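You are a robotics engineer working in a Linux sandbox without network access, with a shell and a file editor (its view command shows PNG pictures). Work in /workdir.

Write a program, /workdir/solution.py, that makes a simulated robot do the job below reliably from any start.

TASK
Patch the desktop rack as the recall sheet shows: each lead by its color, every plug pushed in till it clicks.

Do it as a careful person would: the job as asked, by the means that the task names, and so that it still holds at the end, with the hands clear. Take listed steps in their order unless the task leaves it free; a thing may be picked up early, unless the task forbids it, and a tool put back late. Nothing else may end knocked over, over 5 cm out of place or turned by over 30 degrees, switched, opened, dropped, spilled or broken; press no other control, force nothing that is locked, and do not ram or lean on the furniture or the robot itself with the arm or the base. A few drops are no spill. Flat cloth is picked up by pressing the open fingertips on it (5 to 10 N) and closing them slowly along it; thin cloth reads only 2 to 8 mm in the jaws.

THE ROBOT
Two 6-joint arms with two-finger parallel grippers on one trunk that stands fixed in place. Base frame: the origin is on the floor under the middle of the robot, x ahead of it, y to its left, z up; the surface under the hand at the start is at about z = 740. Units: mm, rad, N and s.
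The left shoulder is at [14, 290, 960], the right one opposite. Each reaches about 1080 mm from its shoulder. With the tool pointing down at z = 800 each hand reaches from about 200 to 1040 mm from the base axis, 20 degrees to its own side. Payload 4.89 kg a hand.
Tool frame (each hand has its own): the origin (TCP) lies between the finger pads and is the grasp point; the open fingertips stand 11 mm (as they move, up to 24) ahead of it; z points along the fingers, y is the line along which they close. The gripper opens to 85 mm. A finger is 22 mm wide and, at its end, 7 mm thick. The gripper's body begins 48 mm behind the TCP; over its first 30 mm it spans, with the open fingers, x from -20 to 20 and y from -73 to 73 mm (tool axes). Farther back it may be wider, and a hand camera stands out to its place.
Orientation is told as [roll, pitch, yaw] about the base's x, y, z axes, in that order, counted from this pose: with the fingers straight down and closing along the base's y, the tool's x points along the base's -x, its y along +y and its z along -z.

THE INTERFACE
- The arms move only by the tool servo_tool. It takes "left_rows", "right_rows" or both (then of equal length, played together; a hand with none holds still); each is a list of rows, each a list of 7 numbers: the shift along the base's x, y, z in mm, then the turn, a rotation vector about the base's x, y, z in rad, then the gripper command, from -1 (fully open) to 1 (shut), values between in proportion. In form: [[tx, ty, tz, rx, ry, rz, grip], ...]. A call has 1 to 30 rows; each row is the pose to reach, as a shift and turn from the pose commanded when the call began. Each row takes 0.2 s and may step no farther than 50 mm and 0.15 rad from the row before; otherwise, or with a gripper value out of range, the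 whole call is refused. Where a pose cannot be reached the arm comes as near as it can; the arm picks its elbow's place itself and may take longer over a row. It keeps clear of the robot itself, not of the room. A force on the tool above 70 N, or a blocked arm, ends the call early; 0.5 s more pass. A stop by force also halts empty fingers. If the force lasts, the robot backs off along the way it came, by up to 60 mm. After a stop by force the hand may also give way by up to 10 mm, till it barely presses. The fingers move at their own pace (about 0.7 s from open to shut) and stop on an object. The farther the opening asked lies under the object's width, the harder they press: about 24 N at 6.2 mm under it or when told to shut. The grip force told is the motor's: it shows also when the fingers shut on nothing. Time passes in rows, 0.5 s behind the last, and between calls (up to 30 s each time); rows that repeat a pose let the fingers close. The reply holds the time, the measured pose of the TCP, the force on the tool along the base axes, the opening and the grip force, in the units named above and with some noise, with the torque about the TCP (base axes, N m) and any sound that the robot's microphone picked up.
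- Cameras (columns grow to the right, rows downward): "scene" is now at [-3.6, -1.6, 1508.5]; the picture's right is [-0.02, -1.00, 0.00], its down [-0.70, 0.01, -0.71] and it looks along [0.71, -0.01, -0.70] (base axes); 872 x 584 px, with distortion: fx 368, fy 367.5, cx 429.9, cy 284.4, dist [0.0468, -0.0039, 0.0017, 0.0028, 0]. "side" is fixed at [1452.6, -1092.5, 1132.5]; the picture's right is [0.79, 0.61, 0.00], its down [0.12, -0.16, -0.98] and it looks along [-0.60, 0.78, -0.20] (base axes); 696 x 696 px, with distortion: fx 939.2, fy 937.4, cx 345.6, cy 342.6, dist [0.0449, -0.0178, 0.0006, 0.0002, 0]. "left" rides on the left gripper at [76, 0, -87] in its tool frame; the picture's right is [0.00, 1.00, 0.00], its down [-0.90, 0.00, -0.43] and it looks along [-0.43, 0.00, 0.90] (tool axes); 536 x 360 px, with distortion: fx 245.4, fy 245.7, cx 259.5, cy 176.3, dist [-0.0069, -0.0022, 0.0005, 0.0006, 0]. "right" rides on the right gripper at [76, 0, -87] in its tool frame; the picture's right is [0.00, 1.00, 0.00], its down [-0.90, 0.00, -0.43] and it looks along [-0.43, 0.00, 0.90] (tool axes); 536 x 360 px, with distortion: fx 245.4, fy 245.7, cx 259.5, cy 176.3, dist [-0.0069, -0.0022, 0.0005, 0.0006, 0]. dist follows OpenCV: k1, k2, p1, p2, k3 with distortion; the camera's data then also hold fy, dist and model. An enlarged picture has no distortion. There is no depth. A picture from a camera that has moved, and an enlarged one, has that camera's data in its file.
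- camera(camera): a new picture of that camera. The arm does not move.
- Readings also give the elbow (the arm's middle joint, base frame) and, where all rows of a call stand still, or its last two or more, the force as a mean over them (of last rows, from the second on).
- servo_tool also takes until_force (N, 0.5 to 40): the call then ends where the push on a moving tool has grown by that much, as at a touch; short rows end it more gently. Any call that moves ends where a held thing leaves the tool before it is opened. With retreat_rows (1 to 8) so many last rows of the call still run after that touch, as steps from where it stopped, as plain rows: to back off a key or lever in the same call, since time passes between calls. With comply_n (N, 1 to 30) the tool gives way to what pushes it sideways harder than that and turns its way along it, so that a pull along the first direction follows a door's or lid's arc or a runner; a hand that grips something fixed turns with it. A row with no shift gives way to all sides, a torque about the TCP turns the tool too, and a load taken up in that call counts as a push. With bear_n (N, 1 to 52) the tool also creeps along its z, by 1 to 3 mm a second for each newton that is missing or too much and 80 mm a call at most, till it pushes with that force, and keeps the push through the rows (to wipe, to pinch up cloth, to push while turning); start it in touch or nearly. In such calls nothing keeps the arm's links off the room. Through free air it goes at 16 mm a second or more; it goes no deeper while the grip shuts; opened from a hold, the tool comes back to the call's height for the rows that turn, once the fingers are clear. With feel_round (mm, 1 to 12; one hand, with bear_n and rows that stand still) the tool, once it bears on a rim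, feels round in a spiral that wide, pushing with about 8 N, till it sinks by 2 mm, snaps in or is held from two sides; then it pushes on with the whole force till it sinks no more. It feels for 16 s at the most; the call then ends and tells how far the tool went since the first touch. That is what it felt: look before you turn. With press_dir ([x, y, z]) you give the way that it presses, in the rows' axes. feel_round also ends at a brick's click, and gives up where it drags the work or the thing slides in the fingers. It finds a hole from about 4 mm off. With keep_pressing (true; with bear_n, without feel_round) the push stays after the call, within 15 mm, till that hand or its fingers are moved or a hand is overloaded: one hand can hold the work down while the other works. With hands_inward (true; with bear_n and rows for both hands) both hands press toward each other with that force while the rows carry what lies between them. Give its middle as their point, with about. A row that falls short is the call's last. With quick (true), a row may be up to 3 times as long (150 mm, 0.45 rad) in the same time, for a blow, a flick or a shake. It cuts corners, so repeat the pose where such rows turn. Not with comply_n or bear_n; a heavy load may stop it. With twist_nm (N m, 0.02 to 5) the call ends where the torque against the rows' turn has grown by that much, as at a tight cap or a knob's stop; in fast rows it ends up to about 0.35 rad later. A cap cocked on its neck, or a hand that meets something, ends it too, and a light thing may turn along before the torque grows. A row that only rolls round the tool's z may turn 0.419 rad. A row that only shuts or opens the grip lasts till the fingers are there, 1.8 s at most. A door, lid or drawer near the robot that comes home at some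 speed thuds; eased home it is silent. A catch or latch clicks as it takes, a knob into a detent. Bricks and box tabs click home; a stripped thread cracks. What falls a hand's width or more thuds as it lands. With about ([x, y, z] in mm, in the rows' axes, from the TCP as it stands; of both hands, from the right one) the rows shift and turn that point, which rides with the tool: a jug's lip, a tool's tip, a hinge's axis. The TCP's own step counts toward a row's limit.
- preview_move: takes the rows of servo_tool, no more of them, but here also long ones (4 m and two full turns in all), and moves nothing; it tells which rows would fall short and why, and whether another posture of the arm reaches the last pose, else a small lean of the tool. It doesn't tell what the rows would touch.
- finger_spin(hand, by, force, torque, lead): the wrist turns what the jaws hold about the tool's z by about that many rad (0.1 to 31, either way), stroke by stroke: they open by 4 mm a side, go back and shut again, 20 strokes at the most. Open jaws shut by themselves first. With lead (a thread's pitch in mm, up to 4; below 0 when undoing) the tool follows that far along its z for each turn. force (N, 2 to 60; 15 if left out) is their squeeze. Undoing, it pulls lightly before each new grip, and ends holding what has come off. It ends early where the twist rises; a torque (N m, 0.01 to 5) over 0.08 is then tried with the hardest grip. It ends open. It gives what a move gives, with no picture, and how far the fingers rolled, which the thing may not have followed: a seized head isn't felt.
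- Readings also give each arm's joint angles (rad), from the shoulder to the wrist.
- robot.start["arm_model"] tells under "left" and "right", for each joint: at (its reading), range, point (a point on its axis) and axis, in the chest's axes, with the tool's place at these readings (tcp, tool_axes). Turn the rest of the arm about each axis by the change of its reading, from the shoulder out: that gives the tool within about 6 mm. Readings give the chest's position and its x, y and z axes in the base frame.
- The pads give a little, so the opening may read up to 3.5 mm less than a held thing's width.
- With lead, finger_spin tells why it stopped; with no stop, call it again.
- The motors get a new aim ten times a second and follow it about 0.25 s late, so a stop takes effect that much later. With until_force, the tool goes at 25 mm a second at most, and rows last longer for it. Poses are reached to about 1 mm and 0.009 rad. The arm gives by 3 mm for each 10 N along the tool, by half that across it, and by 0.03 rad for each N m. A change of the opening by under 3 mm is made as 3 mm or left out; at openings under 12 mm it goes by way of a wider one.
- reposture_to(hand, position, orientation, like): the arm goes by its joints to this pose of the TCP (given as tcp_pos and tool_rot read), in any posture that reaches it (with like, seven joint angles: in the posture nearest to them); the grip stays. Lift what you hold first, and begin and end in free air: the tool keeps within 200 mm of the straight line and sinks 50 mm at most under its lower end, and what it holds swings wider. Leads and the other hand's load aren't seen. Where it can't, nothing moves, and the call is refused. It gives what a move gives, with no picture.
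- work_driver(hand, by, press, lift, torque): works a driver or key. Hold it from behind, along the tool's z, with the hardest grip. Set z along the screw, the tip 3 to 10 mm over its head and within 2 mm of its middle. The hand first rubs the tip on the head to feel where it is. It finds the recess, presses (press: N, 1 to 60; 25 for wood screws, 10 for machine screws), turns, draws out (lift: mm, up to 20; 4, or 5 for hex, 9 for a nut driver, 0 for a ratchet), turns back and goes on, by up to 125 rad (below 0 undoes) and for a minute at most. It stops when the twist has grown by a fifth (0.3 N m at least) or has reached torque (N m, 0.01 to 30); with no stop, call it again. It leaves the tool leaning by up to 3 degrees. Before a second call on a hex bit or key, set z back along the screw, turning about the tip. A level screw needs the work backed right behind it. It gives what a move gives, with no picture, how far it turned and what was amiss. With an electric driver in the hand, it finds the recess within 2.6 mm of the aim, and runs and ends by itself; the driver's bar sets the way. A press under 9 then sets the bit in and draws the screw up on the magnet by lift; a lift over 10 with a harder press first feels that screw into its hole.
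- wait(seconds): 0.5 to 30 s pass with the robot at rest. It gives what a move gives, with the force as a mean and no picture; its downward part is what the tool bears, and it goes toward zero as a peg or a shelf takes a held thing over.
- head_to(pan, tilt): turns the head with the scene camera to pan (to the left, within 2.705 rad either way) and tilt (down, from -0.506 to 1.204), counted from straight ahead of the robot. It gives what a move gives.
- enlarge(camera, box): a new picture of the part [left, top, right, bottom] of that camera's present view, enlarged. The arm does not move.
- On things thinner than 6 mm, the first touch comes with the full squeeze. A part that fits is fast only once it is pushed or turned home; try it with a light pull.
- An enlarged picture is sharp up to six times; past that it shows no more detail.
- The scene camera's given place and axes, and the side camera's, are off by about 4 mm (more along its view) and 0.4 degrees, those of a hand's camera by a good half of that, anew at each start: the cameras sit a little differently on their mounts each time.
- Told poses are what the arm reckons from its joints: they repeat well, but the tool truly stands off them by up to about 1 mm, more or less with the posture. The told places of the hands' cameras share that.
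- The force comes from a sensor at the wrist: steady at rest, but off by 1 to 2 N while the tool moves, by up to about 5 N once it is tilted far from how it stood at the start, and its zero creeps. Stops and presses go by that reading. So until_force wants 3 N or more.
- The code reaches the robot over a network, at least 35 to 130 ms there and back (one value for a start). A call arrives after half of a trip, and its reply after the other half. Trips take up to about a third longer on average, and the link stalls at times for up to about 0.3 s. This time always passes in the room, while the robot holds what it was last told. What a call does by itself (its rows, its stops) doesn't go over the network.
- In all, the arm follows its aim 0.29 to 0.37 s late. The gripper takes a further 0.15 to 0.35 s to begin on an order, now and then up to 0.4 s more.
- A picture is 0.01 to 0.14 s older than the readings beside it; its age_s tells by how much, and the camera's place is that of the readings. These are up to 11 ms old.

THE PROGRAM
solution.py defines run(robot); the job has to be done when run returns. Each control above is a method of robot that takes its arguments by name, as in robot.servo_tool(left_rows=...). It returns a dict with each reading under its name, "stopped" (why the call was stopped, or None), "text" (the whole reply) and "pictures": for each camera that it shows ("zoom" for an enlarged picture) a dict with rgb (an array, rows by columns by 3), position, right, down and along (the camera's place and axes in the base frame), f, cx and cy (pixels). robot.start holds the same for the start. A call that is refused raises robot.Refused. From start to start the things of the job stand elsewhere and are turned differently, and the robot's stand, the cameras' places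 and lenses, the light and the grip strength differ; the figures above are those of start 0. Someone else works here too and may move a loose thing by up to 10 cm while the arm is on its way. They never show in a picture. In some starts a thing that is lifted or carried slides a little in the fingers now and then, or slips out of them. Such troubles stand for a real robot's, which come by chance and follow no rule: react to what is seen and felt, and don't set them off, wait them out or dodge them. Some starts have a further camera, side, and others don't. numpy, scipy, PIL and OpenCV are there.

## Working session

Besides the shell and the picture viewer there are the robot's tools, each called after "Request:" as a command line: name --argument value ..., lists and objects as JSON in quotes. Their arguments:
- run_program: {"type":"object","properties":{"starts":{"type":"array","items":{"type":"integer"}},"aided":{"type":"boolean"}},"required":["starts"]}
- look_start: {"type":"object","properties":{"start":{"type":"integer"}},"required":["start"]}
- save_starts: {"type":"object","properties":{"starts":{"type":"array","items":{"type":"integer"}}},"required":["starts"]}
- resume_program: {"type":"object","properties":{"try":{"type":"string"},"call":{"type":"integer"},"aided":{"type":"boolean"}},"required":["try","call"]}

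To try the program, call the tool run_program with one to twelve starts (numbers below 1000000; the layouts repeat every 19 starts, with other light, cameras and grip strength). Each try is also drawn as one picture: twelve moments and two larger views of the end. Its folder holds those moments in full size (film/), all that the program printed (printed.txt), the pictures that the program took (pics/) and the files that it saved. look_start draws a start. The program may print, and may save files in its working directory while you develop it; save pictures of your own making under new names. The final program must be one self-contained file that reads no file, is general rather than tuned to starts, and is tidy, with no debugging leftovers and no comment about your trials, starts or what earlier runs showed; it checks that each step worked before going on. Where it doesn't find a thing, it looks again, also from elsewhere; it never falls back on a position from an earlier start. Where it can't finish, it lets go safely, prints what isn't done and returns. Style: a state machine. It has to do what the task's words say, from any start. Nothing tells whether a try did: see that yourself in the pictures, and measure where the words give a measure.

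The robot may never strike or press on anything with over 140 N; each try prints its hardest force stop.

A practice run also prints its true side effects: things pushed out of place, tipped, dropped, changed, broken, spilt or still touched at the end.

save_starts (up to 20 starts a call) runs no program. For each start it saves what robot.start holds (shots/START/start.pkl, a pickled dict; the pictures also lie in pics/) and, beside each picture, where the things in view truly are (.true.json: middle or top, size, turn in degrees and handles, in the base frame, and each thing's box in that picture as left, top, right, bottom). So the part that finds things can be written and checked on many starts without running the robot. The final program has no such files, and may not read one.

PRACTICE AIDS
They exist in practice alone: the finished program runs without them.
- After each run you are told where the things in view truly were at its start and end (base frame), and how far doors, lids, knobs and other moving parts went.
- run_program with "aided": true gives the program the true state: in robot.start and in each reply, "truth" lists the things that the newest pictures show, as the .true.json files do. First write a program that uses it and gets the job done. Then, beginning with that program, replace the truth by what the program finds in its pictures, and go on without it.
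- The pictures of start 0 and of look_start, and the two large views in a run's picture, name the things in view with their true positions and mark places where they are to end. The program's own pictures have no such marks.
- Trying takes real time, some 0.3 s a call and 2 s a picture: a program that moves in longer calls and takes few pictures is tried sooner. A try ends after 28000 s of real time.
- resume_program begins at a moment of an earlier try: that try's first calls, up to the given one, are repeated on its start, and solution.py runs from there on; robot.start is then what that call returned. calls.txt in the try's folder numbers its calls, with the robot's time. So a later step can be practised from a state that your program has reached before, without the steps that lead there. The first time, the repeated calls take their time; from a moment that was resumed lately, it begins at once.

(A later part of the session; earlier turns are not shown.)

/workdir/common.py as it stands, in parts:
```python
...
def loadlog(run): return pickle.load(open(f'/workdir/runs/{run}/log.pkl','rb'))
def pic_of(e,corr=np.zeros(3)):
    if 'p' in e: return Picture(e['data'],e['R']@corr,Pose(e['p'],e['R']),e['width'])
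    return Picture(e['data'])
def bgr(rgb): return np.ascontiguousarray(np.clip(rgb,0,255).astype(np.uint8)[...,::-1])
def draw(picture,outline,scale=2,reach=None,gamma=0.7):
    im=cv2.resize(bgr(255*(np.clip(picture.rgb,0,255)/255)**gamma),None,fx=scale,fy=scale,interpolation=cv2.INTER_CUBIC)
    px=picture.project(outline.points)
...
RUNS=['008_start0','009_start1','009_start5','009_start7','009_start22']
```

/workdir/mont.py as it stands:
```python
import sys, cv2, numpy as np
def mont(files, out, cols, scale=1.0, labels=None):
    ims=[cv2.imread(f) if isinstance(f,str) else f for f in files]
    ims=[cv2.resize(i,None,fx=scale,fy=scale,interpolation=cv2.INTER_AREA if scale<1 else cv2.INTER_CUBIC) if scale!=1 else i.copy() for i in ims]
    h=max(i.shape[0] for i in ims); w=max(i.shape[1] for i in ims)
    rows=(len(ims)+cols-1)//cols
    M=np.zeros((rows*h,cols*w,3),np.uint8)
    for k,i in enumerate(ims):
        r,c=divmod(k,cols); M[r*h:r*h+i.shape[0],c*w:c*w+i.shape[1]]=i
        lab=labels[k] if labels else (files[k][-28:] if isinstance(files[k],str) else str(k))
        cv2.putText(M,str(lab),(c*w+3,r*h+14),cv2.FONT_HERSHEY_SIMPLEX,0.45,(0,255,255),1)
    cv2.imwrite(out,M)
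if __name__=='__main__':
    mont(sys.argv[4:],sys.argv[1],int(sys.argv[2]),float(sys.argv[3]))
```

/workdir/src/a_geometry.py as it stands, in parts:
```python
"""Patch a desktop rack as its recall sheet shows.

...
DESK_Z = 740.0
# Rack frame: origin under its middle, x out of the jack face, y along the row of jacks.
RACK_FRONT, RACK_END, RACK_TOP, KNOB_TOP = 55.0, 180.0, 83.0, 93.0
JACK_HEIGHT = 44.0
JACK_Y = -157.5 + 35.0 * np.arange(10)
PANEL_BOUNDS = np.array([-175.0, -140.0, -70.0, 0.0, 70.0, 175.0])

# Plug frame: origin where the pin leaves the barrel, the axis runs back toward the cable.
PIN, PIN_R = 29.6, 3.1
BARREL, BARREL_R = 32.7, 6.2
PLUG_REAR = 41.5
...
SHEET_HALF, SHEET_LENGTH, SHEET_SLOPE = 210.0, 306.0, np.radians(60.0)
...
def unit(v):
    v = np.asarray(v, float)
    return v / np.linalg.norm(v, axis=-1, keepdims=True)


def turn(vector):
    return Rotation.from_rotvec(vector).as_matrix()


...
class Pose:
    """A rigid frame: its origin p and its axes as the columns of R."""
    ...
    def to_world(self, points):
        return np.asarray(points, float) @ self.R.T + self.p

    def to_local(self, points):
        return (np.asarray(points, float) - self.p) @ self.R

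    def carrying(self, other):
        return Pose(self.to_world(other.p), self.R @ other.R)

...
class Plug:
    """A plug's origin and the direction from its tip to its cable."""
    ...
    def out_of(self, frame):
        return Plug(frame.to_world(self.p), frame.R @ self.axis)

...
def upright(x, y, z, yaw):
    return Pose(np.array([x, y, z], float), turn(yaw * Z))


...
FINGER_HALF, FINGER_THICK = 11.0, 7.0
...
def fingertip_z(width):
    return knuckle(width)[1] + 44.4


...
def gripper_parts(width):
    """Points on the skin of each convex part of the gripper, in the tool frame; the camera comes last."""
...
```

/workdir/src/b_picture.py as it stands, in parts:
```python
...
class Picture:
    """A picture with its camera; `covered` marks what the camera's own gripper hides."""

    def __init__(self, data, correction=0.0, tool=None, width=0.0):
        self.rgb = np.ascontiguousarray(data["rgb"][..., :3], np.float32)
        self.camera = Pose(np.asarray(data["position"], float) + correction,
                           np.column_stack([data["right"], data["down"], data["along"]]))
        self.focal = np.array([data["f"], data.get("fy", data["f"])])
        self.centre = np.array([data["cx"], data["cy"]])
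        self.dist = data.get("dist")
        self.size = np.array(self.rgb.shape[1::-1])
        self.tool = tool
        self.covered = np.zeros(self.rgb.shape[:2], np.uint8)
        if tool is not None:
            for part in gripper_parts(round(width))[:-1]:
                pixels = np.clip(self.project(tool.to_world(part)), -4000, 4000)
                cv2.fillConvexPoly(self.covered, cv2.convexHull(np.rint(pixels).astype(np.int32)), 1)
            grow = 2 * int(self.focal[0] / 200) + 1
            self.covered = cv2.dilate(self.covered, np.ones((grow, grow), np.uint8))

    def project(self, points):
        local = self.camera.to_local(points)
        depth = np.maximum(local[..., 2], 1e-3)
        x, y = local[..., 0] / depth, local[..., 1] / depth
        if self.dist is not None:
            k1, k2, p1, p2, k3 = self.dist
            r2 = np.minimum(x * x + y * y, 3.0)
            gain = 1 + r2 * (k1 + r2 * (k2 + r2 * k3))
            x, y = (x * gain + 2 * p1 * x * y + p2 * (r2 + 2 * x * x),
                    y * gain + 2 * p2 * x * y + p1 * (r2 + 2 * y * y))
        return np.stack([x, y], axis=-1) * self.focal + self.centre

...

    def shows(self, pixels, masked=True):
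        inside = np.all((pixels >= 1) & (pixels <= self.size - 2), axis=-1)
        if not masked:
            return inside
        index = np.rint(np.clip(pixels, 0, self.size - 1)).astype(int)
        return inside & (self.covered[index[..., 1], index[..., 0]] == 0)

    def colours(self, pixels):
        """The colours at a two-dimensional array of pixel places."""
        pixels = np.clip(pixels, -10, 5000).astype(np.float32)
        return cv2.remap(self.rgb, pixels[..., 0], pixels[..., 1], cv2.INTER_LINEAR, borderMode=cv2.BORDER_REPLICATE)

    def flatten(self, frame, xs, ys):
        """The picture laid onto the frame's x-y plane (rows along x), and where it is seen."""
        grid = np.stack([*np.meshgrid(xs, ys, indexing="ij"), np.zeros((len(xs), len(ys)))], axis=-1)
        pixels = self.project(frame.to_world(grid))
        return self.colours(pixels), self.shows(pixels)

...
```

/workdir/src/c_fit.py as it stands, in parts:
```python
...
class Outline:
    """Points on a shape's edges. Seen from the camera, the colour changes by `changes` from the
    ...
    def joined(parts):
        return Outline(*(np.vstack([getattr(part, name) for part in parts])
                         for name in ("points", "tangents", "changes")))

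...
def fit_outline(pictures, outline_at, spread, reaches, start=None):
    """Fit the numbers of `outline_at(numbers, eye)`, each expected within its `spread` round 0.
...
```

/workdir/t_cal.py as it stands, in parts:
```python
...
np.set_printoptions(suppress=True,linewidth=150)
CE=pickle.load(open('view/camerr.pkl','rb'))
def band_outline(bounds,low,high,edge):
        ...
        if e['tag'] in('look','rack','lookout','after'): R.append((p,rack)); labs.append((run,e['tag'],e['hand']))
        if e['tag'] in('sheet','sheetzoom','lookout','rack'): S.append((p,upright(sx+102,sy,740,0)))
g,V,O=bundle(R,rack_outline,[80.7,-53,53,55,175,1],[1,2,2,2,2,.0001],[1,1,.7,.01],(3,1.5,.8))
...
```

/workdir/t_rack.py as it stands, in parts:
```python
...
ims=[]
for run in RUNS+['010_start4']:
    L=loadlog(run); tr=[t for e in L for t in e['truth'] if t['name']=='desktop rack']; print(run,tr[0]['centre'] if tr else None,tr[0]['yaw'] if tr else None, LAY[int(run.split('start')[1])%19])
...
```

View /workdir/view/m.png

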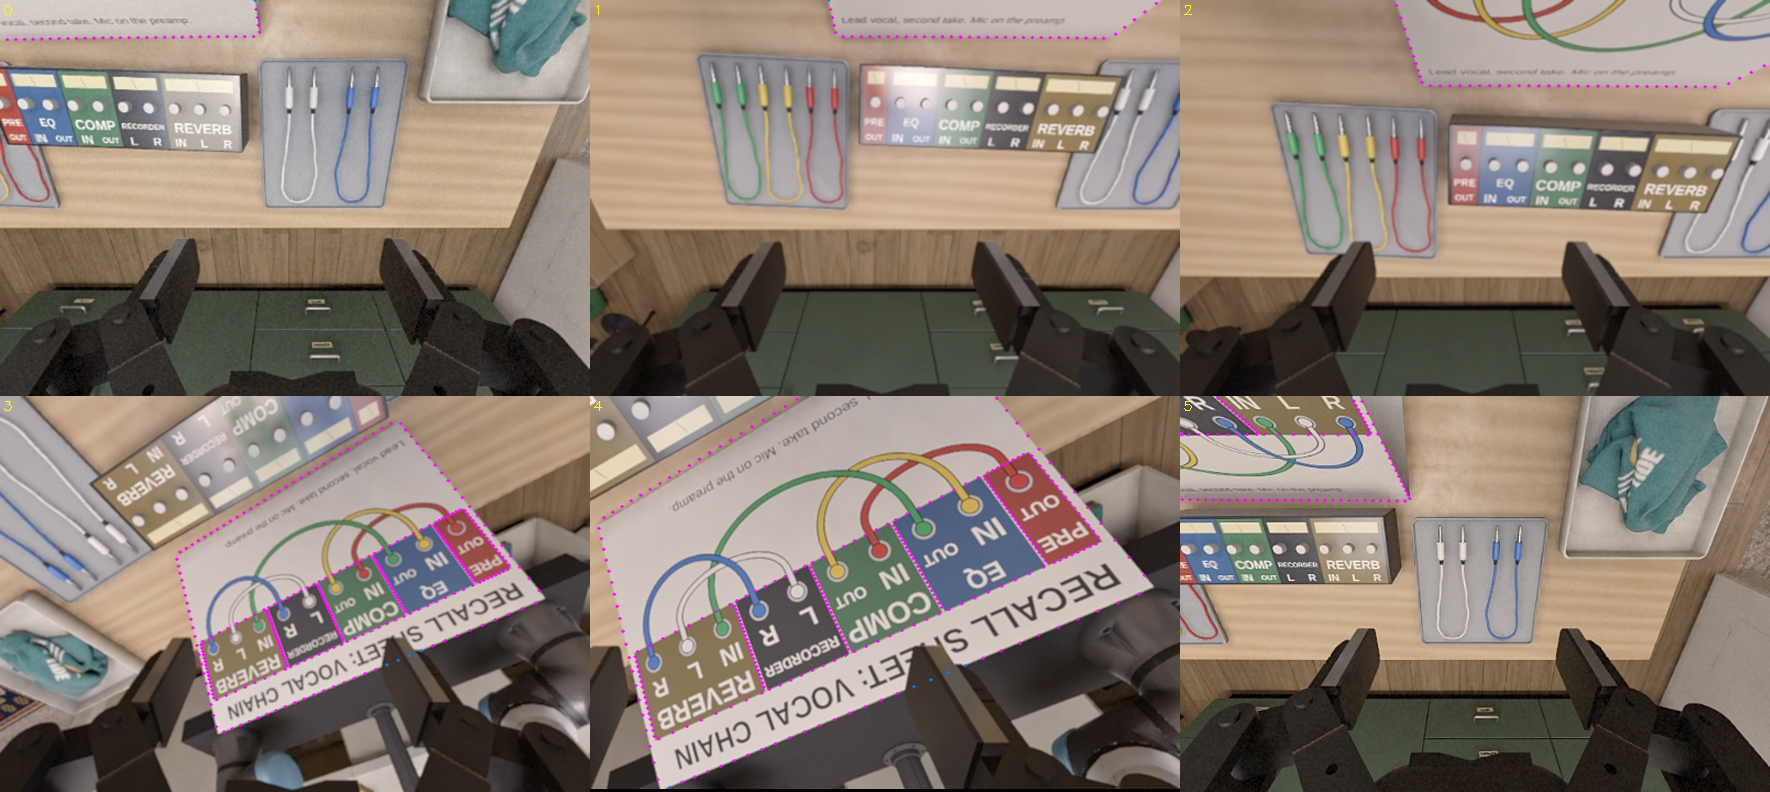

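```bash
cd /workdir && python3 - <<'EOF'
p='/workdir/src/a_geometry.py'; s=open(p).read()
s=s.replace("RACK_FRONT, RACK_END, RACK_TOP, KNOB_TOP = 55.0, 180.0, 83.0, 93.0","RACK_FRONT, RACK_END, RACK_TOP, KNOB_TOP = 55.0, 180.0, 81.0, 93.0")
s=s.replace("PANEL_BOUNDS = np.array([-175.0, -140.0, -70.0, 0.0, 70.0, 175.0])\n","")
open(p,'w').write(s)
p='/workdir/src/b_picture.py'; s=open(p).read()
a=s.index("        self.tool = tool"); b=s.index("    def project")
s=s[:a]+'''        self.covered = np.zeros(self.rgb.shape[:2], np.uint8)

    def cover(self, points):
        """Leave out the part of the picture that a convex body with these corners hides."""
        points = points[self.camera.to_local(points)[:, 2] > 5]
        if len(points) > 2:
            hull = cv2.convexHull(np.rint(np.clip(self.project(points), -4000, 4000)).astype(np.int32))
            cv2.fillConvexPoly(self.covered, hull, 1)

'''+s[b:]
s=s.replace('def __init__(self, data, correction=0.0, tool=None, width=0.0):','def __init__(self, data, correction=0.0):')
s=s.replace('"""A picture with its camera; `covered` marks what the camera\'s own gripper hides."""','"""A picture with its camera."""')
s=s.replace('''    def shows(self, pixels, masked=True):
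        inside = np.all((pixels >= 1) & (pixels <= self.size - 2), axis=-1)
        if not masked:
            return inside
''','''    def shows(self, pixels):
        inside = np.all((pixels >= 1) & (pixels <= self.size - 2), axis=-1)
''')
open(p,'w').write(s)
p='/workdir/common.py'; s=open(p).read()
s=s.replace("    if 'p' in e: return Picture(e['data'],e['R']@corr,Pose(e['p'],e['R']),e['width'])","""    if 'p' in e:
        p=Picture(e['data'],e['R']@corr); T=Pose(e['p'],e['R'])
        if e['tag'] not in ('held','grasp','finger'):
            for part in gripper_parts(round(e['width']))[:-1]: p.cover(T.to_world(part))
        return p""")
open(p,'w').write(s)
EOF
cat > src/e_sight.py <<'EOF'
# ---------------------------------------------------------------- seeing the rack and the sheet

PANEL_COLOURS = np.array([[150, 45, 45], [45, 80, 150], [50, 115, 75], [55, 55, 62], [120, 100, 50]], float)
LEAD_COLOURS = {"red": (170, 45, 45), "yellow": (190, 160, 45), "green": (45, 135, 70),
                "blue": (45, 85, 175), "white": (200, 200, 200)}


def tint(rgb):
    """A colour without its grey part."""
    root = np.sqrt(np.maximum(rgb, 0))
    return root - root.mean(axis=-1, keepdims=True)


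def shade_free(rgb):
    """The tint as it would be in any brightness."""
    return tint(rgb) / (np.sqrt(np.maximum(rgb, 0)).mean(axis=-1, keepdims=True) + 0.5)


def hue(rgb):
    """The tint at a length of nearly 1, fading to 0 for grey."""
    colour = tint(rgb)
    return colour / (np.linalg.norm(colour, axis=-1, keepdims=True) + 0.7)


class Band:
    """The row of coloured panels that the rack's top and the sheet both bear.

    It lies in the x-y plane of `plane`, from `low` to `high` in x. `rim` is an edge beside it."""

    def __init__(self, plane, pitch, end, low, high, rim):
        self.plane = plane
        bounds = np.array([-end, -4 * pitch, -2 * pitch, 0, 2 * pitch, end])
        edges, points, weights = [rim], [], []
        for colour, a, b in zip(PANEL_COLOURS, bounds, bounds[1:]):
            inside = list(itertools.product(np.linspace(low + 5, high - 5, 4), (a + 6, b - 6)))
            around = (list(itertools.product((low - 9, high + 9), (a + 8, b - 8)))
                      + list(itertools.product((low + 30, high - 30), (a - 7, b + 7))))
            points += [(x, y, 0) for x, y in inside + around]
            weights += [hue(colour)] * len(inside) + [-hue(colour)] * len(around)
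            if np.ptp(colour) > 20:
                edges += [Outline.line([high, a + 4, 0], [high, b - 4, 0], 8, -tint(colour)),
                          Outline.line([low, b - 4, 0], [low, a + 4, 0], 8, -tint(colour))]
        tints = np.vstack([np.zeros(3), tint(PANEL_COLOURS), np.zeros(3)])
        edges += [Outline.line([low + 4, y, 0], [high - 2, y, 0], 30, a - b)
                  for a, b, y in zip(tints, tints[1:], bounds)]
        self.outline = Outline.joined(edges).out_of(plane)
        self.samples = plane.to_world(points)
        self.weights = 2 * np.array(weights) / np.sum(np.square(weights))

    def find(self, picture, xs, ys):
        """The frame on the desk that suits the picture's colours best, and how well (up to 1)."""
        hues = hue(cv2.GaussianBlur(picture.rgb, (0, 0), 1.0))
        best = (None, -1.0)
        for yaw, x in itertools.product(np.radians([-18, -12, -6, 0, 6, 12, 18]), xs):
            pixels = picture.project(upright(x, 0, DESK_Z, yaw).to_world(self.samples) + ys[:, None, None] * Y)
            index = np.rint(np.clip(pixels, 0, picture.size - 1)).astype(int)
            scores = np.einsum("nkc,kc,nk->n", hues[index[..., 1], index[..., 0]], self.weights, picture.shows(pixels))
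            if scores.max() > best[1]:
                best = (upright(x, ys[scores.argmax()], DESK_Z, yaw), scores.max())
        return best

    def fit(self, picture, frame, reaches):
        """The frame moved onto the picture's edges, and the share of them that fits."""
        frame = Pose(np.array([*frame.p[:2], DESK_Z]), frame.R)

        def moved(values):
            return Pose(frame.p + values[:3], turn(values[3] * Z) @ frame.R)

        values, share = fit_outline([picture], lambda values, eye: self.outline.out_of(moved(values)),
                                    [reaches[0], reaches[0], 0.4, reaches[0] / 150], reaches)
        return moved(values), share


RACK_BAND = Band(Pose(RACK_TOP * Z, np.eye(3)), 35.0, 174.5, -53.6, 51.6,
                 Outline.line([53.7, -176, 0], [53.7, 176, 0], 80, BRIGHTER))
SHEET_BAND = Band(Pose(np.zeros(3), turn(SHEET_SLOPE * Y)), 41.1, 202.7, -263.5, -174.0,
                  Outline.line([-SHEET_LENGTH, 200, 0], [-SHEET_LENGTH, -200, 0], 20, -BRIGHTER))
SHEET_DOTS = SHEET_BAND.plane.to_world([(-193.5, 41.1 * (k - 4.5), 0) for k in range(10)])


def read_wiring(picture, sheet):
    """The two jacks of each colour, from the dots in which the drawn leads end; None if unclear."""
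    face = sheet.carrying(SHEET_BAND.plane)
    spot = np.array([(x, y, 0) for x in (-2.5, 0, 2.5) for y in (-2.5, 0, 2.5)]) @ face.R.T
    pixels = picture.project(sheet.to_world(SHEET_DOTS)[:, None] + spot)
    if not picture.shows(pixels).all():
        return None
    blank, _ = picture.flatten(face, np.arange(-170.0, -70.0, 4), np.arange(-200.0, 200.0, 4))
    paper = np.median(blank, axis=(0, 1))
    dots = shade_free(200 * np.median(picture.colours(pixels), axis=1) / paper)
    paints = shade_free(np.array(list(LEAD_COLOURS.values()), float))
    names = np.linalg.norm(dots[:, None] - 0.8 * paints, axis=2).argmin(axis=1)
    wiring = {colour: np.flatnonzero(names == k).tolist() for k, colour in enumerate(LEAD_COLOURS)}
    return wiring if all(len(jacks) == 2 for jacks in wiring.values()) else None


# ---------------------------------------------------------------- seeing the plugs

LYING_Z = DESK_Z + 11.3


def paint_map(rgb, colour):
    """A map that stands about 1 higher on that lead's paint than round it."""
    seen = shade_free(rgb)
    if colour == "white":
        return 3.0 * np.log(rgb.min(axis=-1) + 10) - 2.0 * np.linalg.norm(seen, axis=-1)
    paint = shade_free(np.array(LEAD_COLOURS[colour], float))
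    along = seen @ unit(paint)
    aside = np.linalg.norm(seen - along[..., None] * unit(paint), axis=-1)
    return np.maximum(along - aside, 0) / np.linalg.norm(paint) / 0.7


def spot_plugs(picture, colour, centre, span):
    """Likely plugs of that colour within `span` of a place, the likeliest first."""
    steps = np.arange(-span - 40.0, span + 40.0)
    rgb, seen = picture.flatten(Pose(np.array([*centre[:2], LYING_Z + 1]), np.eye(3)), steps, steps)
    rgb = cv2.GaussianBlur(rgb, (0, 0), 0.8)
    paint, light = paint_map(rgb, colour).astype(np.float32), rgb.max(axis=-1)
    thick, wide = (cv2.morphologyEx(paint, cv2.MORPH_OPEN, cv2.getStructuringElement(cv2.MORPH_ELLIPSE, (k, k)))
                   for k in (7, 21))
    blobs = cv2.erode(((thick - wide > 0.2) & seen).astype(np.uint8), np.ones((3, 3), np.uint8))
    middles = 2 * np.argwhere(blobs[40:-40:2, 40:-40:2]) + 40
    barrel = list(itertools.product((-13, -6, 0, 6, 13), (-3, 0, 3)))
    around = list(itertools.product((-12, 0, 12), (-10, 10))) + list(itertools.product((-22, 22), (-5, 5)))
    relief = [(19.5, 0), (21.5, 0), (23.5, 0)]
    found = []
    for yaw in np.radians(np.arange(0, 360, 6)):
        def at(image, spots):
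            index = np.rint(middles[:, None] + spots @ turn(yaw * Z)[:2, :2].T).astype(int)
            return image[index[..., 0], index[..., 1]]

        contrast = np.sort(at(paint, barrel), axis=1)[:, 2] - np.sort(at(paint, around), axis=1)[:, 6]
        dark = 1 - np.sort(at(light, relief), axis=1)[:, :2].mean(axis=1) / (at(light, barrel).mean(axis=1) + 1)
        scores = np.tanh(2 * np.maximum(contrast, 0)) * dark * at(seen, barrel + relief).all(axis=1)
        found += [(scores[k], yaw, *middles[k]) for k in np.flatnonzero(scores > 0.12)]
    plugs = []
    for score, yaw, row, column in sorted(found, reverse=True):
        axis = turn(yaw * Z) @ X
        middle = np.array([centre[0] + steps[row], centre[1] + steps[column], LYING_Z])
        if all(np.linalg.norm(plug.at(16.0) - middle) > 14 for plug in plugs):
            plugs.append(Plug(middle - 16 * axis, axis)); plugs[-1].score=score
    return plugs


def plug_outline(plug, eye, colour, with_pin):
    """The plug's edges as seen from the eye."""
    paint = np.array(LEAD_COLOURS[colour], float)
    up = -plug.frame(eye - plug.p).R[:, 2]
    side = np.cross(plug.axis, up)
    height, ahead = (eye - plug.p) @ up, (eye - plug.p) @ plug.axis

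    def flanks(a, b, radii, count, change):
        lift = (radii[0] + (radii[1] - radii[0]) * (ahead - a) / (b - a)) / height
        rims = [np.outer(radii, lift * up + k * np.sqrt(max(1 - lift ** 2, 0)) * side) for k in (1, -1)]
        ends = plug.at(np.array([a, b]))
        return [Outline.line(*(ends + rims[0]), count, change), Outline.line(*(ends + rims[1])[::-1], count, change)]

    def arc(along, radius, degrees, change):
        cos, sin = np.cos(np.radians(degrees))[:, None], np.sin(np.radians(degrees))[:, None]
        return [Outline(plug.at(along) + radius * (cos * up + sin * side), np.sign(cos) * (sin * up - cos * side),
                        np.tile(change, (len(degrees), 1)))]

    fan = np.linspace(-45, 45, 6)
    parts = (flanks(2, 27, (BARREL_R, BARREL_R), 16, -tint(paint)) + flanks(37, 41, (3.35, 2.9), 4, BRIGHTER)
             + arc(BARREL, 4.5, fan, -np.sqrt(paint)) + arc(PLUG_REAR, 2.9, fan, np.sqrt(paint))
             + arc(-PIN, 1.6, fan + 180 * (ahead < -PIN), ANY_CHANGE)
             + arc(0, PIN_R if ahead < 0 else 5.6, fan, tint(paint))
             + arc(0, 5.6, np.array([-135, -122, -110, 110, 122, 135]), tint(paint)))
    return Outline.joined(parts + (flanks(-26, -5, (PIN_R, PIN_R), 12, ANY_CHANGE) if with_pin else []))


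def fit_plug(pictures, colour, guess, up, spread, reaches):
    """The plug that suits the pictures' edges, and the share of them that fits.

    `spread` tells how far off the guess may be: along, sideways, in height, in yaw and in pitch."""
    frame = guess.frame(up)

    def moved(values):
        return Plug(frame.to_world(values[:3]), unit(guess.axis + frame.R[:, 1:] @ values[3:]))

    values = None
    for with_pin, stage in ((False, reaches), (True, (0.6, 0.4))):
        values, share = fit_outline(pictures, lambda v, eye: plug_outline(moved(v), eye, colour, with_pin),
                                    spread, stage, values)
    return moved(values), share


def finger_outline(width):
    """The edges of the two fingers' faces toward the camera, in the tool frame."""
    tip, parts = fingertip_z(width) - 1.5, []
    for side in (-1, 1):
        def line(y0, z0, y1, z1, count, sign):
            ends = [(FINGER_HALF, side * (width / 2 + y), tip - z) for y, z in ((y0, z0), (y1, z1))]
            return Outline.line(*ends, count, sign * side * BRIGHTER)

        parts += [line(7, 2, 7, 10, 8, -1), line(7, 17, 7, 32, 8, 1), line(1.9, 4, 1.9, 32, 14, -1),
                  line(2.5, 0, 6.4, 0, 8, -1), line(2.5, 34.3, 6.4, 34.3, 8, -1)]
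    return Outline.joined(parts)
EOF
cat > t_spot.py <<'EOF'
from common import *
np.set_printoptions(suppress=True,linewidth=150)
CE=pickle.load(open('view/camerr.pkl','rb'))
box=np.array(list(itertools.product((-56,56),(-181,181),(0,83))),float)
for run in RUNS+['010_start4']:
    L=loadlog(run); t=[t for e in L for t in e['truth'] if t['name']=='desktop rack'][0]; rack=upright(*t['centre'][:2],740,np.radians(t['yaw']-90))
    for n,e in enumerate(L):
        if 'p' not in e: continue
        p=pic_of(e,CE.get((run,e['hand']),np.zeros(3))[:3])
        if e['tag'] in('sheet','sheetzoom'):
            f,sc=SHEET_BAND.find(p,rack.p[0]+np.arange(-200,-30,6.),rack.p[1]+np.arange(-60,60,6.))
            s,share=SHEET_BAND.fit(p,f,(12,6,3,1.5)); print(run,e['tag'],round(sc,2),s.p.round(1),round(share,2),read_wiring(p,s))
        if e['tag'] in('tray','tray2'):
            p.cover(rack.to_world(box)); out=[]
            t0=time.time()
            for col in LEAD_COLOURS:
                ts=[t for t in e['truth'] if t['name']==col+' plug']; got=set()
                for pl in spot_plugs(p,col,e['p'],220)[:4]:
                    d=[np.linalg.norm(pl.at(6.)[:2]-t['centre'][:2]) for t in ts]
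                    if d and min(d)<14:
                        k=int(np.argmin(d)); got.add(k); dy=(np.degrees(np.arctan2(pl.axis[1],pl.axis[0]))-ts[k]['yaw']+90+180)%360-180
                        out.append(f"{col[0]} {pl.score:.2f}({min(d):.0f},{dy:.0f})")
                    else: out.append(f"FALSE-{col} {pl.score:.2f}@{pl.p[:2].round()}")
                out+=[f"MISS-{col}{t['centre']}" for k,t in enumerate(ts) if k not in got and np.abs(np.array(t['centre'][:2])-e['p'][:2]).max()<220]
            print(run,n,e['tag'],round(time.time()-t0,1),' '.join(out))
EOF
python3 t_spot.py
```

```text
008_start0 sheet 0.89 [624.1 -50.6 739.6] 0.9 {'red': [0, 3], 'yellow': [1, 4], 'green': [2, 7], 'blue': [6, 9], 'white': [5, 8]}
008_start0 sheetzoom 0.91 [624.5 -50.7 739.8] 0.82 {'red': [0, 3], 'yellow': [1, 4], 'green': [2, 7], 'blue': [6, 9], 'white': [5, 8]}
008_start0 6 tray 1.0 FALSE-red 0.16@[955. 293.] FALSE-yellow 0.37@[955. 297.] FALSE-yellow 0.36@[957. 311.] FALSE-yellow 0.31@[961. 387.] FALSE-yellow 0.20@[957. 373.] b 0.85(1,-6) b 0.83(2,0) FALSE-blue 0.42@[767. 343.] FALSE-blue 0.41@[767. 303.] w 0.86(0,0) w 0.84(0,0) w 0.40(4,174) FALSE-white 0.35@[935. 353.]
008_start0 16 tray2 0.9 FALSE-yellow 0.48@[955. 289.] FALSE-yellow 0.43@[957. 219.] FALSE-yellow 0.13@[961. 233.] b 0.84(1,-6) b 0.82(2,-6) FALSE-blue 0.53@[769. 343.] FALSE-blue 0.43@[769. 301.] w 0.87(1,-6) w 0.83(2,6) FALSE-white 0.33@[740. 338.] FALSE-white 0.27@[935. 445.]
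008_start0 17 tray 1.2 r 0.82(6,3) r 0.81(6,3) FALSE-red 0.54@[ 766. -314.] FALSE-red 0.54@[ 770. -272.] y 0.80(3,-3) y 0.78(1,-3) FALSE-yellow 0.36@[ 762. -386.] FALSE-yellow 0.33@[ 766. -350.] g 0.70(0,-3) g 0.70(0,-3) FALSE-green 0.31@[ 762. -422.] FALSE-green 0.30@[ 762. -464.] FALSE-white 0.80@[ 923. -331.] FALSE-white 0.55@[ 661. -314.] FALSE-white 0.53@[ 695. -244.] FALSE-white 0.53@[ 697. -319.]
008_start0 27 tray2 1.1 r 0.83(6,3) r 0.81(6,3) FALSE-red 0.60@[ 768. -273.] FALSE-red 0.54@[ 766. -314.] y 0.80(2,-4) y 0.78(3,-4) FALSE-yellow 0.46@[ 764. -347.] FALSE-yellow 0.31@[ 768. -383.] g 0.47(8,165) FALSE-green 0.27@[ 861. -340.] FALSE-white 0.66@[ 693. -310.] FALSE-white 0.56@[ 709. -300.] FALSE-white 0.53@[ 943. -413.] FALSE-white 0.53@[ 695. -244.]
009_start1 sheet 0.86 [ 722.7 -106.7  740.3] 0.99 None
009_start1 sheetzoom 0.87 [ 723.  -107.   740.3] 0.99 None
009_start1 7 tray 0.9 FALSE-red 0.57@[1057.  335.] FALSE-red 0.41@[1055.  351.] FALSE-red 0.34@[1055.  339.] FALSE-red 0.29@[1057.  263.] FALSE-yellow 0.26@[1055.  209.] FALSE-yellow 0.20@[967. 346.] FALSE-yellow 0.17@[920. 342.] FALSE-yellow 0.13@[982. 342.] b 0.79(4,0) b 0.75(4,0) FALSE-blue 0.32@[867. 253.] FALSE-blue 0.32@[869. 295.] FALSE-white 0.96@[1034.  385.] w 0.83(3,6) w 0.79(3,6) FALSE-white 0.27@[819. 387.]
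009_start1 17 tray2 0.8 FALSE-red 0.44@[1056.  239.] FALSE-red 0.28@[1055.  287.] FALSE-red 0.25@[1055.  223.] b 0.67(4,2) MISS-blue[849.0, 58.0, 784.0] w 0.82(3,6) w 0.79(3,6) FALSE-white 0.39@[855. 208.] FALSE-white 0.37@[893.  63.]
009_start1 18 tray 1.1 r 0.82(3,-7) r 0.79(0,0) FALSE-red 0.26@[ 872. -341.] FALSE-red 0.19@[1060. -409.] y 0.82(1,0) y 0.79(2,0) FALSE-yellow 0.22@[1058. -369.] FALSE-yellow 0.20@[ 872. -413.] g 0.74(2,6) g 0.72(1,0) FALSE-green 0.22@[ 872. -531.] FALSE-white 0.99@[1027. -293.] FALSE-white 0.56@[ 869. -328.] FALSE-white 0.39@[ 870. -549.] FALSE-white 0.36@[ 980. -479.]
009_start1 28 tray2 1.0 r 0.80(3,-7) r 0.79(2,-7) r 0.18(14,-7) y 0.74(5,-7) FALSE-yellow 0.32@[1058. -387.] FALSE-yellow 0.29@[ 917. -366.] FALSE-yellow 0.19@[ 972. -203.] MISS-yellow[850.0, -222.0, 784.0] g 0.77(1,5) g 0.76(1,6) FALSE-white 0.49@[ 871. -330.] FALSE-white 0.39@[ 915. -228.] FALSE-white 0.33@[ 843. -525.] FALSE-white 0.32@[ 797. -336.]
009_start5 sheet 0.9 [624.   50.7 739.6] 0.81 {'red': [0, 3], 'yellow': [1, 4], 'green': [2, 7], 'blue': [6, 9], 'white': [5, 8]}
009_start5 sheetzoom 0.96 [623.2  50.1 738.3] 0.75 {'red': [0, 3], 'yellow': [1, 4], 'green': [2, 7], 'blue': [6, 9], 'white': [5, 8]}
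009_start5 6 tray 0.8 b 0.77(1,-6) b 0.74(1,-6) FALSE-blue 0.31@[767. 404.] FALSE-blue 0.27@[769. 444.] w 0.85(2,0) w 0.83(2,6) FALSE-white 0.33@[836. 398.] FALSE-white 0.26@[704. 432.]
009_start5 16 tray2 0.9 b 0.78(1,-6) b 0.77(2,-6) FALSE-blue 0.35@[767. 405.] FALSE-blue 0.32@[769. 446.] FALSE-white 0.61@[810. 279.] FALSE-white 0.41@[930. 481.] FALSE-white 0.37@[859. 158.] FALSE-white 0.36@[706. 415.] MISS-white[765.0, 176.0, 784.0] MISS-white[782.0, 288.0, 752.0]
009_start5 17 tray 1.0 r 0.72(2,-7) r 0.71(1,-7) FALSE-red 0.24@[ 820. -239.] FALSE-red 0.21@[ 753. -188.] y 0.74(1,-7) y 0.74(2,-1) FALSE-yellow 0.40@[ 758. -263.] FALSE-yellow 0.32@[ 759. -305.] g 0.71(1,-1) g 0.68(1,-7) FALSE-white 0.45@[ 757. -178.] FALSE-white 0.36@[ 699. -257.] FALSE-white 0.35@[ 919. -218.] FALSE-white 0.34@[ 689. -178.]
009_start5 27 tray2 1.0 r 0.70(1,-7) r 0.70(2,-7) FALSE-red 0.30@[ 757. -228.] FALSE-red 0.21@[ 757. -186.] y 0.72(3,-1) y 0.72(1,-5) FALSE-yellow 0.32@[ 759. -260.] FALSE-yellow 0.17@[ 763. -300.] g 0.75(2,-6) g 0.71(3,12) FALSE-green 0.53@[ 759. -341.] FALSE-white 0.38@[ 698. -255.] FALSE-white 0.33@[ 756. -176.] FALSE-white 0.32@[ 698. -201.] FALSE-white 0.29@[ 684. -183.]
009_start7 sheet 0.91 [673.2 -47.4 739.7] 0.89 {'red': [0, 3], 'yellow': [1, 4], 'green': [2, 7], 'blue': [6, 9], 'white': [5, 8]}
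009_start7 sheetzoom 0.93 [673.3 -47.3 739.7] 0.83 {'red': [0, 3], 'yellow': [1, 4], 'green': [2, 7], 'blue': [6, 9], 'white': [5, 8]}
009_start7 7 tray 0.9 FALSE-yellow 0.29@[1007.  325.] FALSE-yellow 0.26@[1007.  321.] FALSE-yellow 0.25@[1007.  243.] FALSE-yellow 0.25@[1007.  307.] b 0.75(1,-6) b 0.71(1,6) FALSE-blue 0.34@[819. 305.] FALSE-blue 0.31@[817. 345.] w 0.81(2,6) w 0.81(2,6) FALSE-white 0.28@[770. 437.] FALSE-white 0.19@[867. 123.]
009_start7 17 tray2 0.8 FALSE-yellow 0.55@[1008.  287.] FALSE-yellow 0.50@[1008.  337.] FALSE-yellow 0.43@[1009.  271.] b 0.72(1,0) b 0.70(1,3) FALSE-blue 0.44@[823. 291.] FALSE-blue 0.36@[821. 322.] w 0.81(3,6) w 0.81(3,6) FALSE-white 0.34@[818. 300.] FALSE-white 0.29@[770. 437.]
009_start7 18 tray 1.0 r 0.74(1,-5) r 0.73(1,1) FALSE-red 0.13@[ 946. -308.] y 0.78(2,7) y 0.76(1,1) FALSE-yellow 0.46@[1007. -231.] FALSE-yellow 0.39@[1007. -227.] g 0.71(1,7) g 0.70(2,7) FALSE-green 0.35@[ 811. -477.] FALSE-green 0.24@[ 811. -435.] FALSE-white 0.96@[ 974. -198.] FALSE-white 0.36@[ 750. -447.] FALSE-white 0.31@[ 924. -427.] FALSE-white 0.28@[ 750. -335.]
009_start7 28 tray2 1.0 r 0.75(2,-2) r 0.74(2,-2) FALSE-red 0.22@[ 827. -286.] FALSE-red 0.17@[ 944. -309.] y 0.79(2,1) y 0.75(1,-5) FALSE-yellow 0.27@[ 813. -361.] FALSE-yellow 0.20@[ 809. -404.] g 0.72(2,7) g 0.70(1,7) FALSE-green 0.35@[ 813. -480.] FALSE-green 0.24@[ 813. -438.] FALSE-white 0.35@[ 970. -297.] FALSE-white 0.31@[ 702. -409.] FALSE-white 0.29@[ 737. -481.] FALSE-white 0.28@[ 833. -277.]
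009_start22 sheet 0.88 [676.2 -48.4 739.2] 0.97 {'red': [0, 3], 'yellow': [1, 4], 'green': [2, 7], 'blue': [6, 9], 'white': [5, 8]}
009_start22 sheetzoom 0.9 [676.6 -48.5 739. ] 0.86 {'red': [0, 3], 'yellow': [1, 4], 'green': [2, 7], 'blue': [6, 9], 'white': [5, 8]}
009_start22 7 tray 0.9 FALSE-red 0.53@[1010.  320.] FALSE-red 0.38@[1008.  256.] FALSE-red 0.37@[1010.  280.] FALSE-red 0.36@[1010.  338.] FALSE-yellow 0.32@[1015.  178.] FALSE-yellow 0.27@[1019.  443.] FALSE-yellow 0.23@[1019.  376.] FALSE-yellow 0.22@[1019.  278.] b 0.72(2,1) b 0.67(1,7) FALSE-blue 0.18@[824. 306.] w 0.76(2,1) w 0.74(3,7) FALSE-white 0.38@[712. 245.] FALSE-white 0.31@[985. 435.]
009_start22 17 tray2 0.8 FALSE-red 0.35@[1010.  331.] FALSE-red 0.30@[1012.  275.] FALSE-yellow 0.20@[1015.  279.] FALSE-yellow 0.15@[1016.  327.] b 0.66(2,5) b 0.65(3,-3) FALSE-blue 0.50@[826. 303.] w 0.77(3,7) w 0.75(2,6) FALSE-white 0.35@[719. 216.] FALSE-white 0.28@[761. 281.]
009_start22 18 tray 1.1 r 0.79(5,3) r 0.75(2,-9) FALSE-red 0.44@[ 802. -296.] FALSE-red 0.35@[1005. -558.] y 0.80(2,-3) y 0.74(2,-3) FALSE-yellow 0.46@[1010. -374.] FALSE-yellow 0.43@[1005. -427.] g 0.68(1,-3) g 0.66(2,3) FALSE-green 0.25@[ 836. -484.] FALSE-white 0.66@[ 801. -285.] FALSE-white 0.51@[ 765. -379.] FALSE-white 0.39@[ 730. -303.] FALSE-white 0.37@[ 900. -627.]
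009_start22 28 tray2 1.0 r 0.80(5,3) r 0.77(3,-9) FALSE-red 0.44@[ 808. -295.] FALSE-red 0.42@[ 812. -337.] y 0.77(3,-10) y 0.77(2,-4) FALSE-yellow 0.38@[1004. -255.] FALSE-yellow 0.36@[ 814. -369.] g 0.62(3,1) FALSE-green 0.27@[ 889. -358.] FALSE-white 0.80@[ 927. -330.] FALSE-white 0.73@[ 934. -312.] FALSE-white 0.46@[ 801. -286.] FALSE-white 0.41@[ 707. -380.]
010_start4 sheet 0.91 [770.4  99.8 737.5] 0.98 {'red': [0, 3], 'yellow': [1, 4], 'green': [2, 7], 'blue': [6, 9], 'white': [5, 8]}
010_start4 sheetzoom 0.93 [770.4  99.5 737.4] 0.95 {'red': [0, 3], 'yellow': [1, 4], 'green': [2, 7], 'blue': [6, 9], 'white': [5, 8]}
010_start4 sheet 0.79 [775.4 103.6 738.8] 0.85 {'red': [0, 3], 'yellow': [1, 4], 'green': [2, 7], 'blue': [6, 9], 'white': [5, 8]}
010_start4 sheetzoom 0.83 [775.6 103.8 738.7] 0.78 {'red': [0, 3], 'yellow': [1, 4], 'green': [2, 7], 'blue': [6, 9], 'white': [5, 8]}
```

```bash
cd /workdir && python3 - <<'EOF'
p='/workdir/src/e_sight.py'; s=open(p).read()
a=s.index("    barrel = list(itertools.product((-13"); b=s.index("    plugs = []\n")
s=s[:a]+'''    barrel = list(itertools.product((-12, -6, 0, 6, 12), (-3.5, 0, 3.5)))
    flanks = [[(x, side * 10) for x in (-14, -7, 0, 7, 14)] for side in (-1, 1)]
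    relief, neck = [(19.5, 0), (21.5, 0), (23.5, 0)], [(22, -7), (22, 7), (31, 0)]
    found = []
    for yaw in np.radians(np.arange(0, 360, 6)):
        def ranked(image, spots):
            index = np.rint(middles[:, None] + spots @ turn(yaw * Z)[:2, :2].T).astype(int)
            return np.sort(image[index[..., 0], index[..., 1]], axis=1)

        body = ranked(paint, barrel)[:, 2]
        contrast = body - np.maximum(*(ranked(paint, flank)[:, 1] for flank in flanks))
        bright = np.minimum(ranked(light, barrel)[:, 7], 1.5 * ranked(light, neck)[:, 0])
        dark = 1 - ranked(light, relief)[:, :2].mean(axis=1) / (bright + 1)
        scores = np.tanh(1.5 * np.maximum(contrast, 0)) * dark * ranked(seen, barrel + relief)[:, 0]
        found += [(scores[k], yaw, *middles[k]) for k in np.flatnonzero(scores > 0.12)]
'''+s[b:]
s=s.replace('''        return 3.0 * np.log(rgb.min(axis=-1) + 10) - 2.0 * np.linalg.norm(seen, axis=-1)''','''        return 3.0 * np.log(rgb.min(axis=-1) + 10) - 2.0 * np.linalg.norm(seen, axis=-1)''')
open(p,'w').write(s)
s=open('t_spot.py').read()
s=s.replace("if e['tag'] in('sheet','sheetzoom'):","if 0:")
s=s.replace("                    d=[np","                    pl2,sh=fit_plug([p],col,pl,Z,[3,3,2,.1,.05],(4,2.5))\n                    d=[np")
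s=s.replace("{pl.score:.2f}({min(d):.0f},{dy:.0f})","{pl.score:.2f}/{sh:.2f}").replace("{pl.score:.2f}@","{pl.score:.2f}/{sh:.2f}@").replace("[:4]:","[:3]:")
open('t_spot.py','w').write(s)
EOF
python3 t_spot.py
```

```text
008_start0 6 tray 2.6 FALSE-yellow 0.26/0.43@[957. 313.] FALSE-yellow 0.16/0.38@[955. 341.] FALSE-yellow 0.13/0.43@[953. 299.] b 0.79/0.96 b 0.78/0.80 FALSE-blue 0.27/0.52@[767. 301.] FALSE-white 0.92/0.39@[931. 362.] w 0.79/0.85 w 0.71/0.85
008_start0 16 tray2 1.8 FALSE-yellow 0.39/0.42@[957. 289.] FALSE-yellow 0.23/0.27@[961. 219.] b 0.79/0.85 b 0.77/0.97 FALSE-blue 0.23/0.45@[769. 301.] w 0.80/0.74 w 0.79/0.83 FALSE-white 0.51/0.64@[707. 310.]
008_start0 17 tray 3.1 r 0.63/0.97 r 0.59/0.99 FALSE-red 0.34/0.48@[ 768. -314.] y 0.69/0.84 y 0.66/0.90 FALSE-yellow 0.23/0.41@[ 766. -350.] g 0.63/0.79 g 0.62/0.82 FALSE-green 0.15/0.46@[ 760. -464.] FALSE-white 0.72/0.35@[ 700. -339.] FALSE-white 0.71/0.38@[ 702. -301.] FALSE-white 0.69/0.40@[ 700. -392.]
008_start0 27 tray2 2.7 r 0.64/0.99 r 0.61/0.99 FALSE-red 0.32/0.49@[ 768. -314.] y 0.70/0.82 y 0.68/0.90 FALSE-yellow 0.23/0.45@[ 768. -345.] g 0.27/0.94 FALSE-green 0.15/0.49@[ 861. -340.] FALSE-white 0.75/0.35@[ 702. -301.] FALSE-white 0.69/0.37@[ 702. -339.] FALSE-white 0.67/0.36@[ 709. -302.]
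009_start1 7 tray 1.9 FALSE-red 0.24/0.49@[1055.  263.] FALSE-red 0.24/0.56@[1059.  335.] FALSE-red 0.21/0.50@[1057.  351.] b 0.73/0.93 b 0.66/0.83 FALSE-blue 0.13/0.64@[869. 295.] w 0.71/0.88 w 0.68/0.94 FALSE-white 0.45/0.32@[1031.  313.]
009_start1 17 tray2 1.6 FALSE-red 0.21/0.41@[1056.  265.] FALSE-red 0.18/0.42@[1056.  253.] b 0.61/0.69 MISS-blue[849.0, 58.0, 784.0] w 0.68/0.88 w 0.68/0.95 FALSE-white 0.51/0.61@[853. 206.]
009_start1 18 tray 2.5 r 0.72/0.87 r 0.70/0.94 y 0.73/0.87 y 0.72/0.89 g 0.66/0.83 g 0.64/0.82 FALSE-white 0.81/0.53@[1030. -541.] FALSE-white 0.68/0.51@[ 871. -328.] FALSE-white 0.66/0.48@[ 821. -453.]
009_start1 28 tray2 2.1 r 0.77/0.89 r 0.74/0.91 y 0.67/0.83 FALSE-yellow 0.15/0.51@[1017. -243.] FALSE-yellow 0.14/0.45@[ 962. -201.] MISS-yellow[850.0, -222.0, 784.0] g 0.70/0.80 g 0.69/0.82 FALSE-white 0.62/0.50@[ 869. -328.] FALSE-white 0.61/0.49@[ 808. -374.] FALSE-white 0.61/0.53@[ 845. -310.]
009_start5 6 tray 1.5 b 0.71/0.87 b 0.66/0.94 FALSE-blue 0.19/0.52@[769. 446.] w 0.81/0.85 w 0.79/0.87 FALSE-white 0.44/0.44@[702. 413.]
009_start5 16 tray2 1.6 b 0.72/0.90 b 0.68/0.91 FALSE-blue 0.16/0.54@[765. 403.] FALSE-white 0.50/0.43@[704. 413.] FALSE-white 0.48/0.90@[809. 283.] FALSE-white 0.32/0.47@[629. 238.] MISS-white[765.0, 176.0, 784.0] MISS-white[782.0, 288.0, 752.0]
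009_start5 17 tray 2.4 r 0.61/0.77 r 0.59/0.91 y 0.66/0.81 y 0.66/0.78 FALSE-yellow 0.20/0.39@[ 757. -262.] g 0.65/0.79 g 0.62/0.79 FALSE-white 0.69/0.36@[ 696. -222.] FALSE-white 0.65/0.47@[ 695. -235.] FALSE-white 0.61/0.31@[ 697. -309.]
009_start5 27 tray2 2.4 r 0.61/0.79 r 0.58/0.91 y 0.67/0.78 y 0.63/0.79 g 0.66/0.60 g 0.55/0.74 FALSE-green 0.48/0.36@[ 757. -341.] FALSE-white 0.64/0.32@[ 695. -222.] FALSE-white 0.63/0.30@[ 696. -257.] FALSE-white 0.61/0.39@[ 697. -296.]
009_start7 7 tray 1.7 FALSE-yellow 0.14/0.28@[1007.  325.] b 0.67/0.85 b 0.65/0.86 FALSE-blue 0.20/0.36@[819. 303.] FALSE-white 0.93/0.33@[983. 422.] w 0.73/0.80 w 0.72/0.90
009_start7 17 tray2 2.1 FALSE-yellow 0.25/0.47@[1009.  285.] FALSE-yellow 0.25/0.40@[1009.  337.] FALSE-yellow 0.18/0.47@[1009.  269.] b 0.65/0.88 b 0.64/0.94 FALSE-blue 0.20/0.54@[820. 324.] FALSE-white 0.72/0.34@[822. 298.] w 0.72/0.91 w 0.71/0.82
009_start7 18 tray 2.8 r 0.69/0.96 r 0.67/0.87 y 0.69/0.87 y 0.67/0.79 FALSE-yellow 0.25/0.55@[1007. -225.] g 0.64/0.78 g 0.63/0.80 FALSE-green 0.15/0.44@[ 811. -479.] FALSE-white 0.89/0.36@[ 983. -440.] FALSE-white 0.74/0.28@[ 975. -201.] FALSE-white 0.64/0.38@[ 756. -400.]
009_start7 28 tray2 2.6 r 0.70/0.99 r 0.69/0.95 FALSE-red 0.13/0.42@[ 940. -308.] y 0.68/0.90 y 0.65/0.81 g 0.64/0.78 g 0.62/0.82 FALSE-green 0.13/0.43@[ 811. -437.] FALSE-white 0.65/0.39@[ 744. -354.] FALSE-white 0.63/0.65@[ 831. -277.] FALSE-white 0.60/0.41@[ 747. -429.]
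009_start22 7 tray 2.2 FALSE-red 0.25/0.38@[1006.  429.] FALSE-red 0.21/0.32@[1008.  256.] FALSE-red 0.20/0.46@[1010.  356.] FALSE-yellow 0.17/0.39@[1014.  446.] FALSE-yellow 0.16/0.35@[1021.  355.] FALSE-yellow 0.14/0.37@[1015.  272.] b 0.63/0.82 b 0.58/0.95 FALSE-white 0.82/0.25@[982. 424.] w 0.64/0.87 w 0.60/0.88
009_start22 17 tray2 1.6 b 0.56/0.87 b 0.53/0.84 FALSE-blue 0.25/0.24@[828. 307.] w 0.64/0.83 FALSE-white 0.62/0.64@[760. 285.] w 0.61/0.90
009_start22 18 tray 2.8 r 0.67/0.94 r 0.65/0.95 FALSE-red 0.24/0.31@[ 808. -294.] y 0.71/0.94 y 0.65/0.81 FALSE-yellow 0.34/0.55@[1005. -436.] g 0.59/0.87 g 0.59/0.90 FALSE-green 0.12/0.39@[ 836. -484.] FALSE-white 0.77/0.41@[ 754. -376.] FALSE-white 0.68/0.54@[ 757. -430.] FALSE-white 0.68/0.38@[ 750. -338.]
009_start22 28 tray2 2.5 r 0.69/0.91 r 0.67/0.91 FALSE-red 0.32/0.39@[ 806. -295.] y 0.67/0.82 y 0.67/0.91 FALSE-yellow 0.19/0.62@[1006. -487.] g 0.54/0.81 FALSE-green 0.13/0.49@[ 889. -358.] FALSE-white 0.78/0.40@[ 748. -338.] FALSE-white 0.73/0.47@[ 754. -376.] FALSE-white 0.71/0.50@[ 762. -410.]
```

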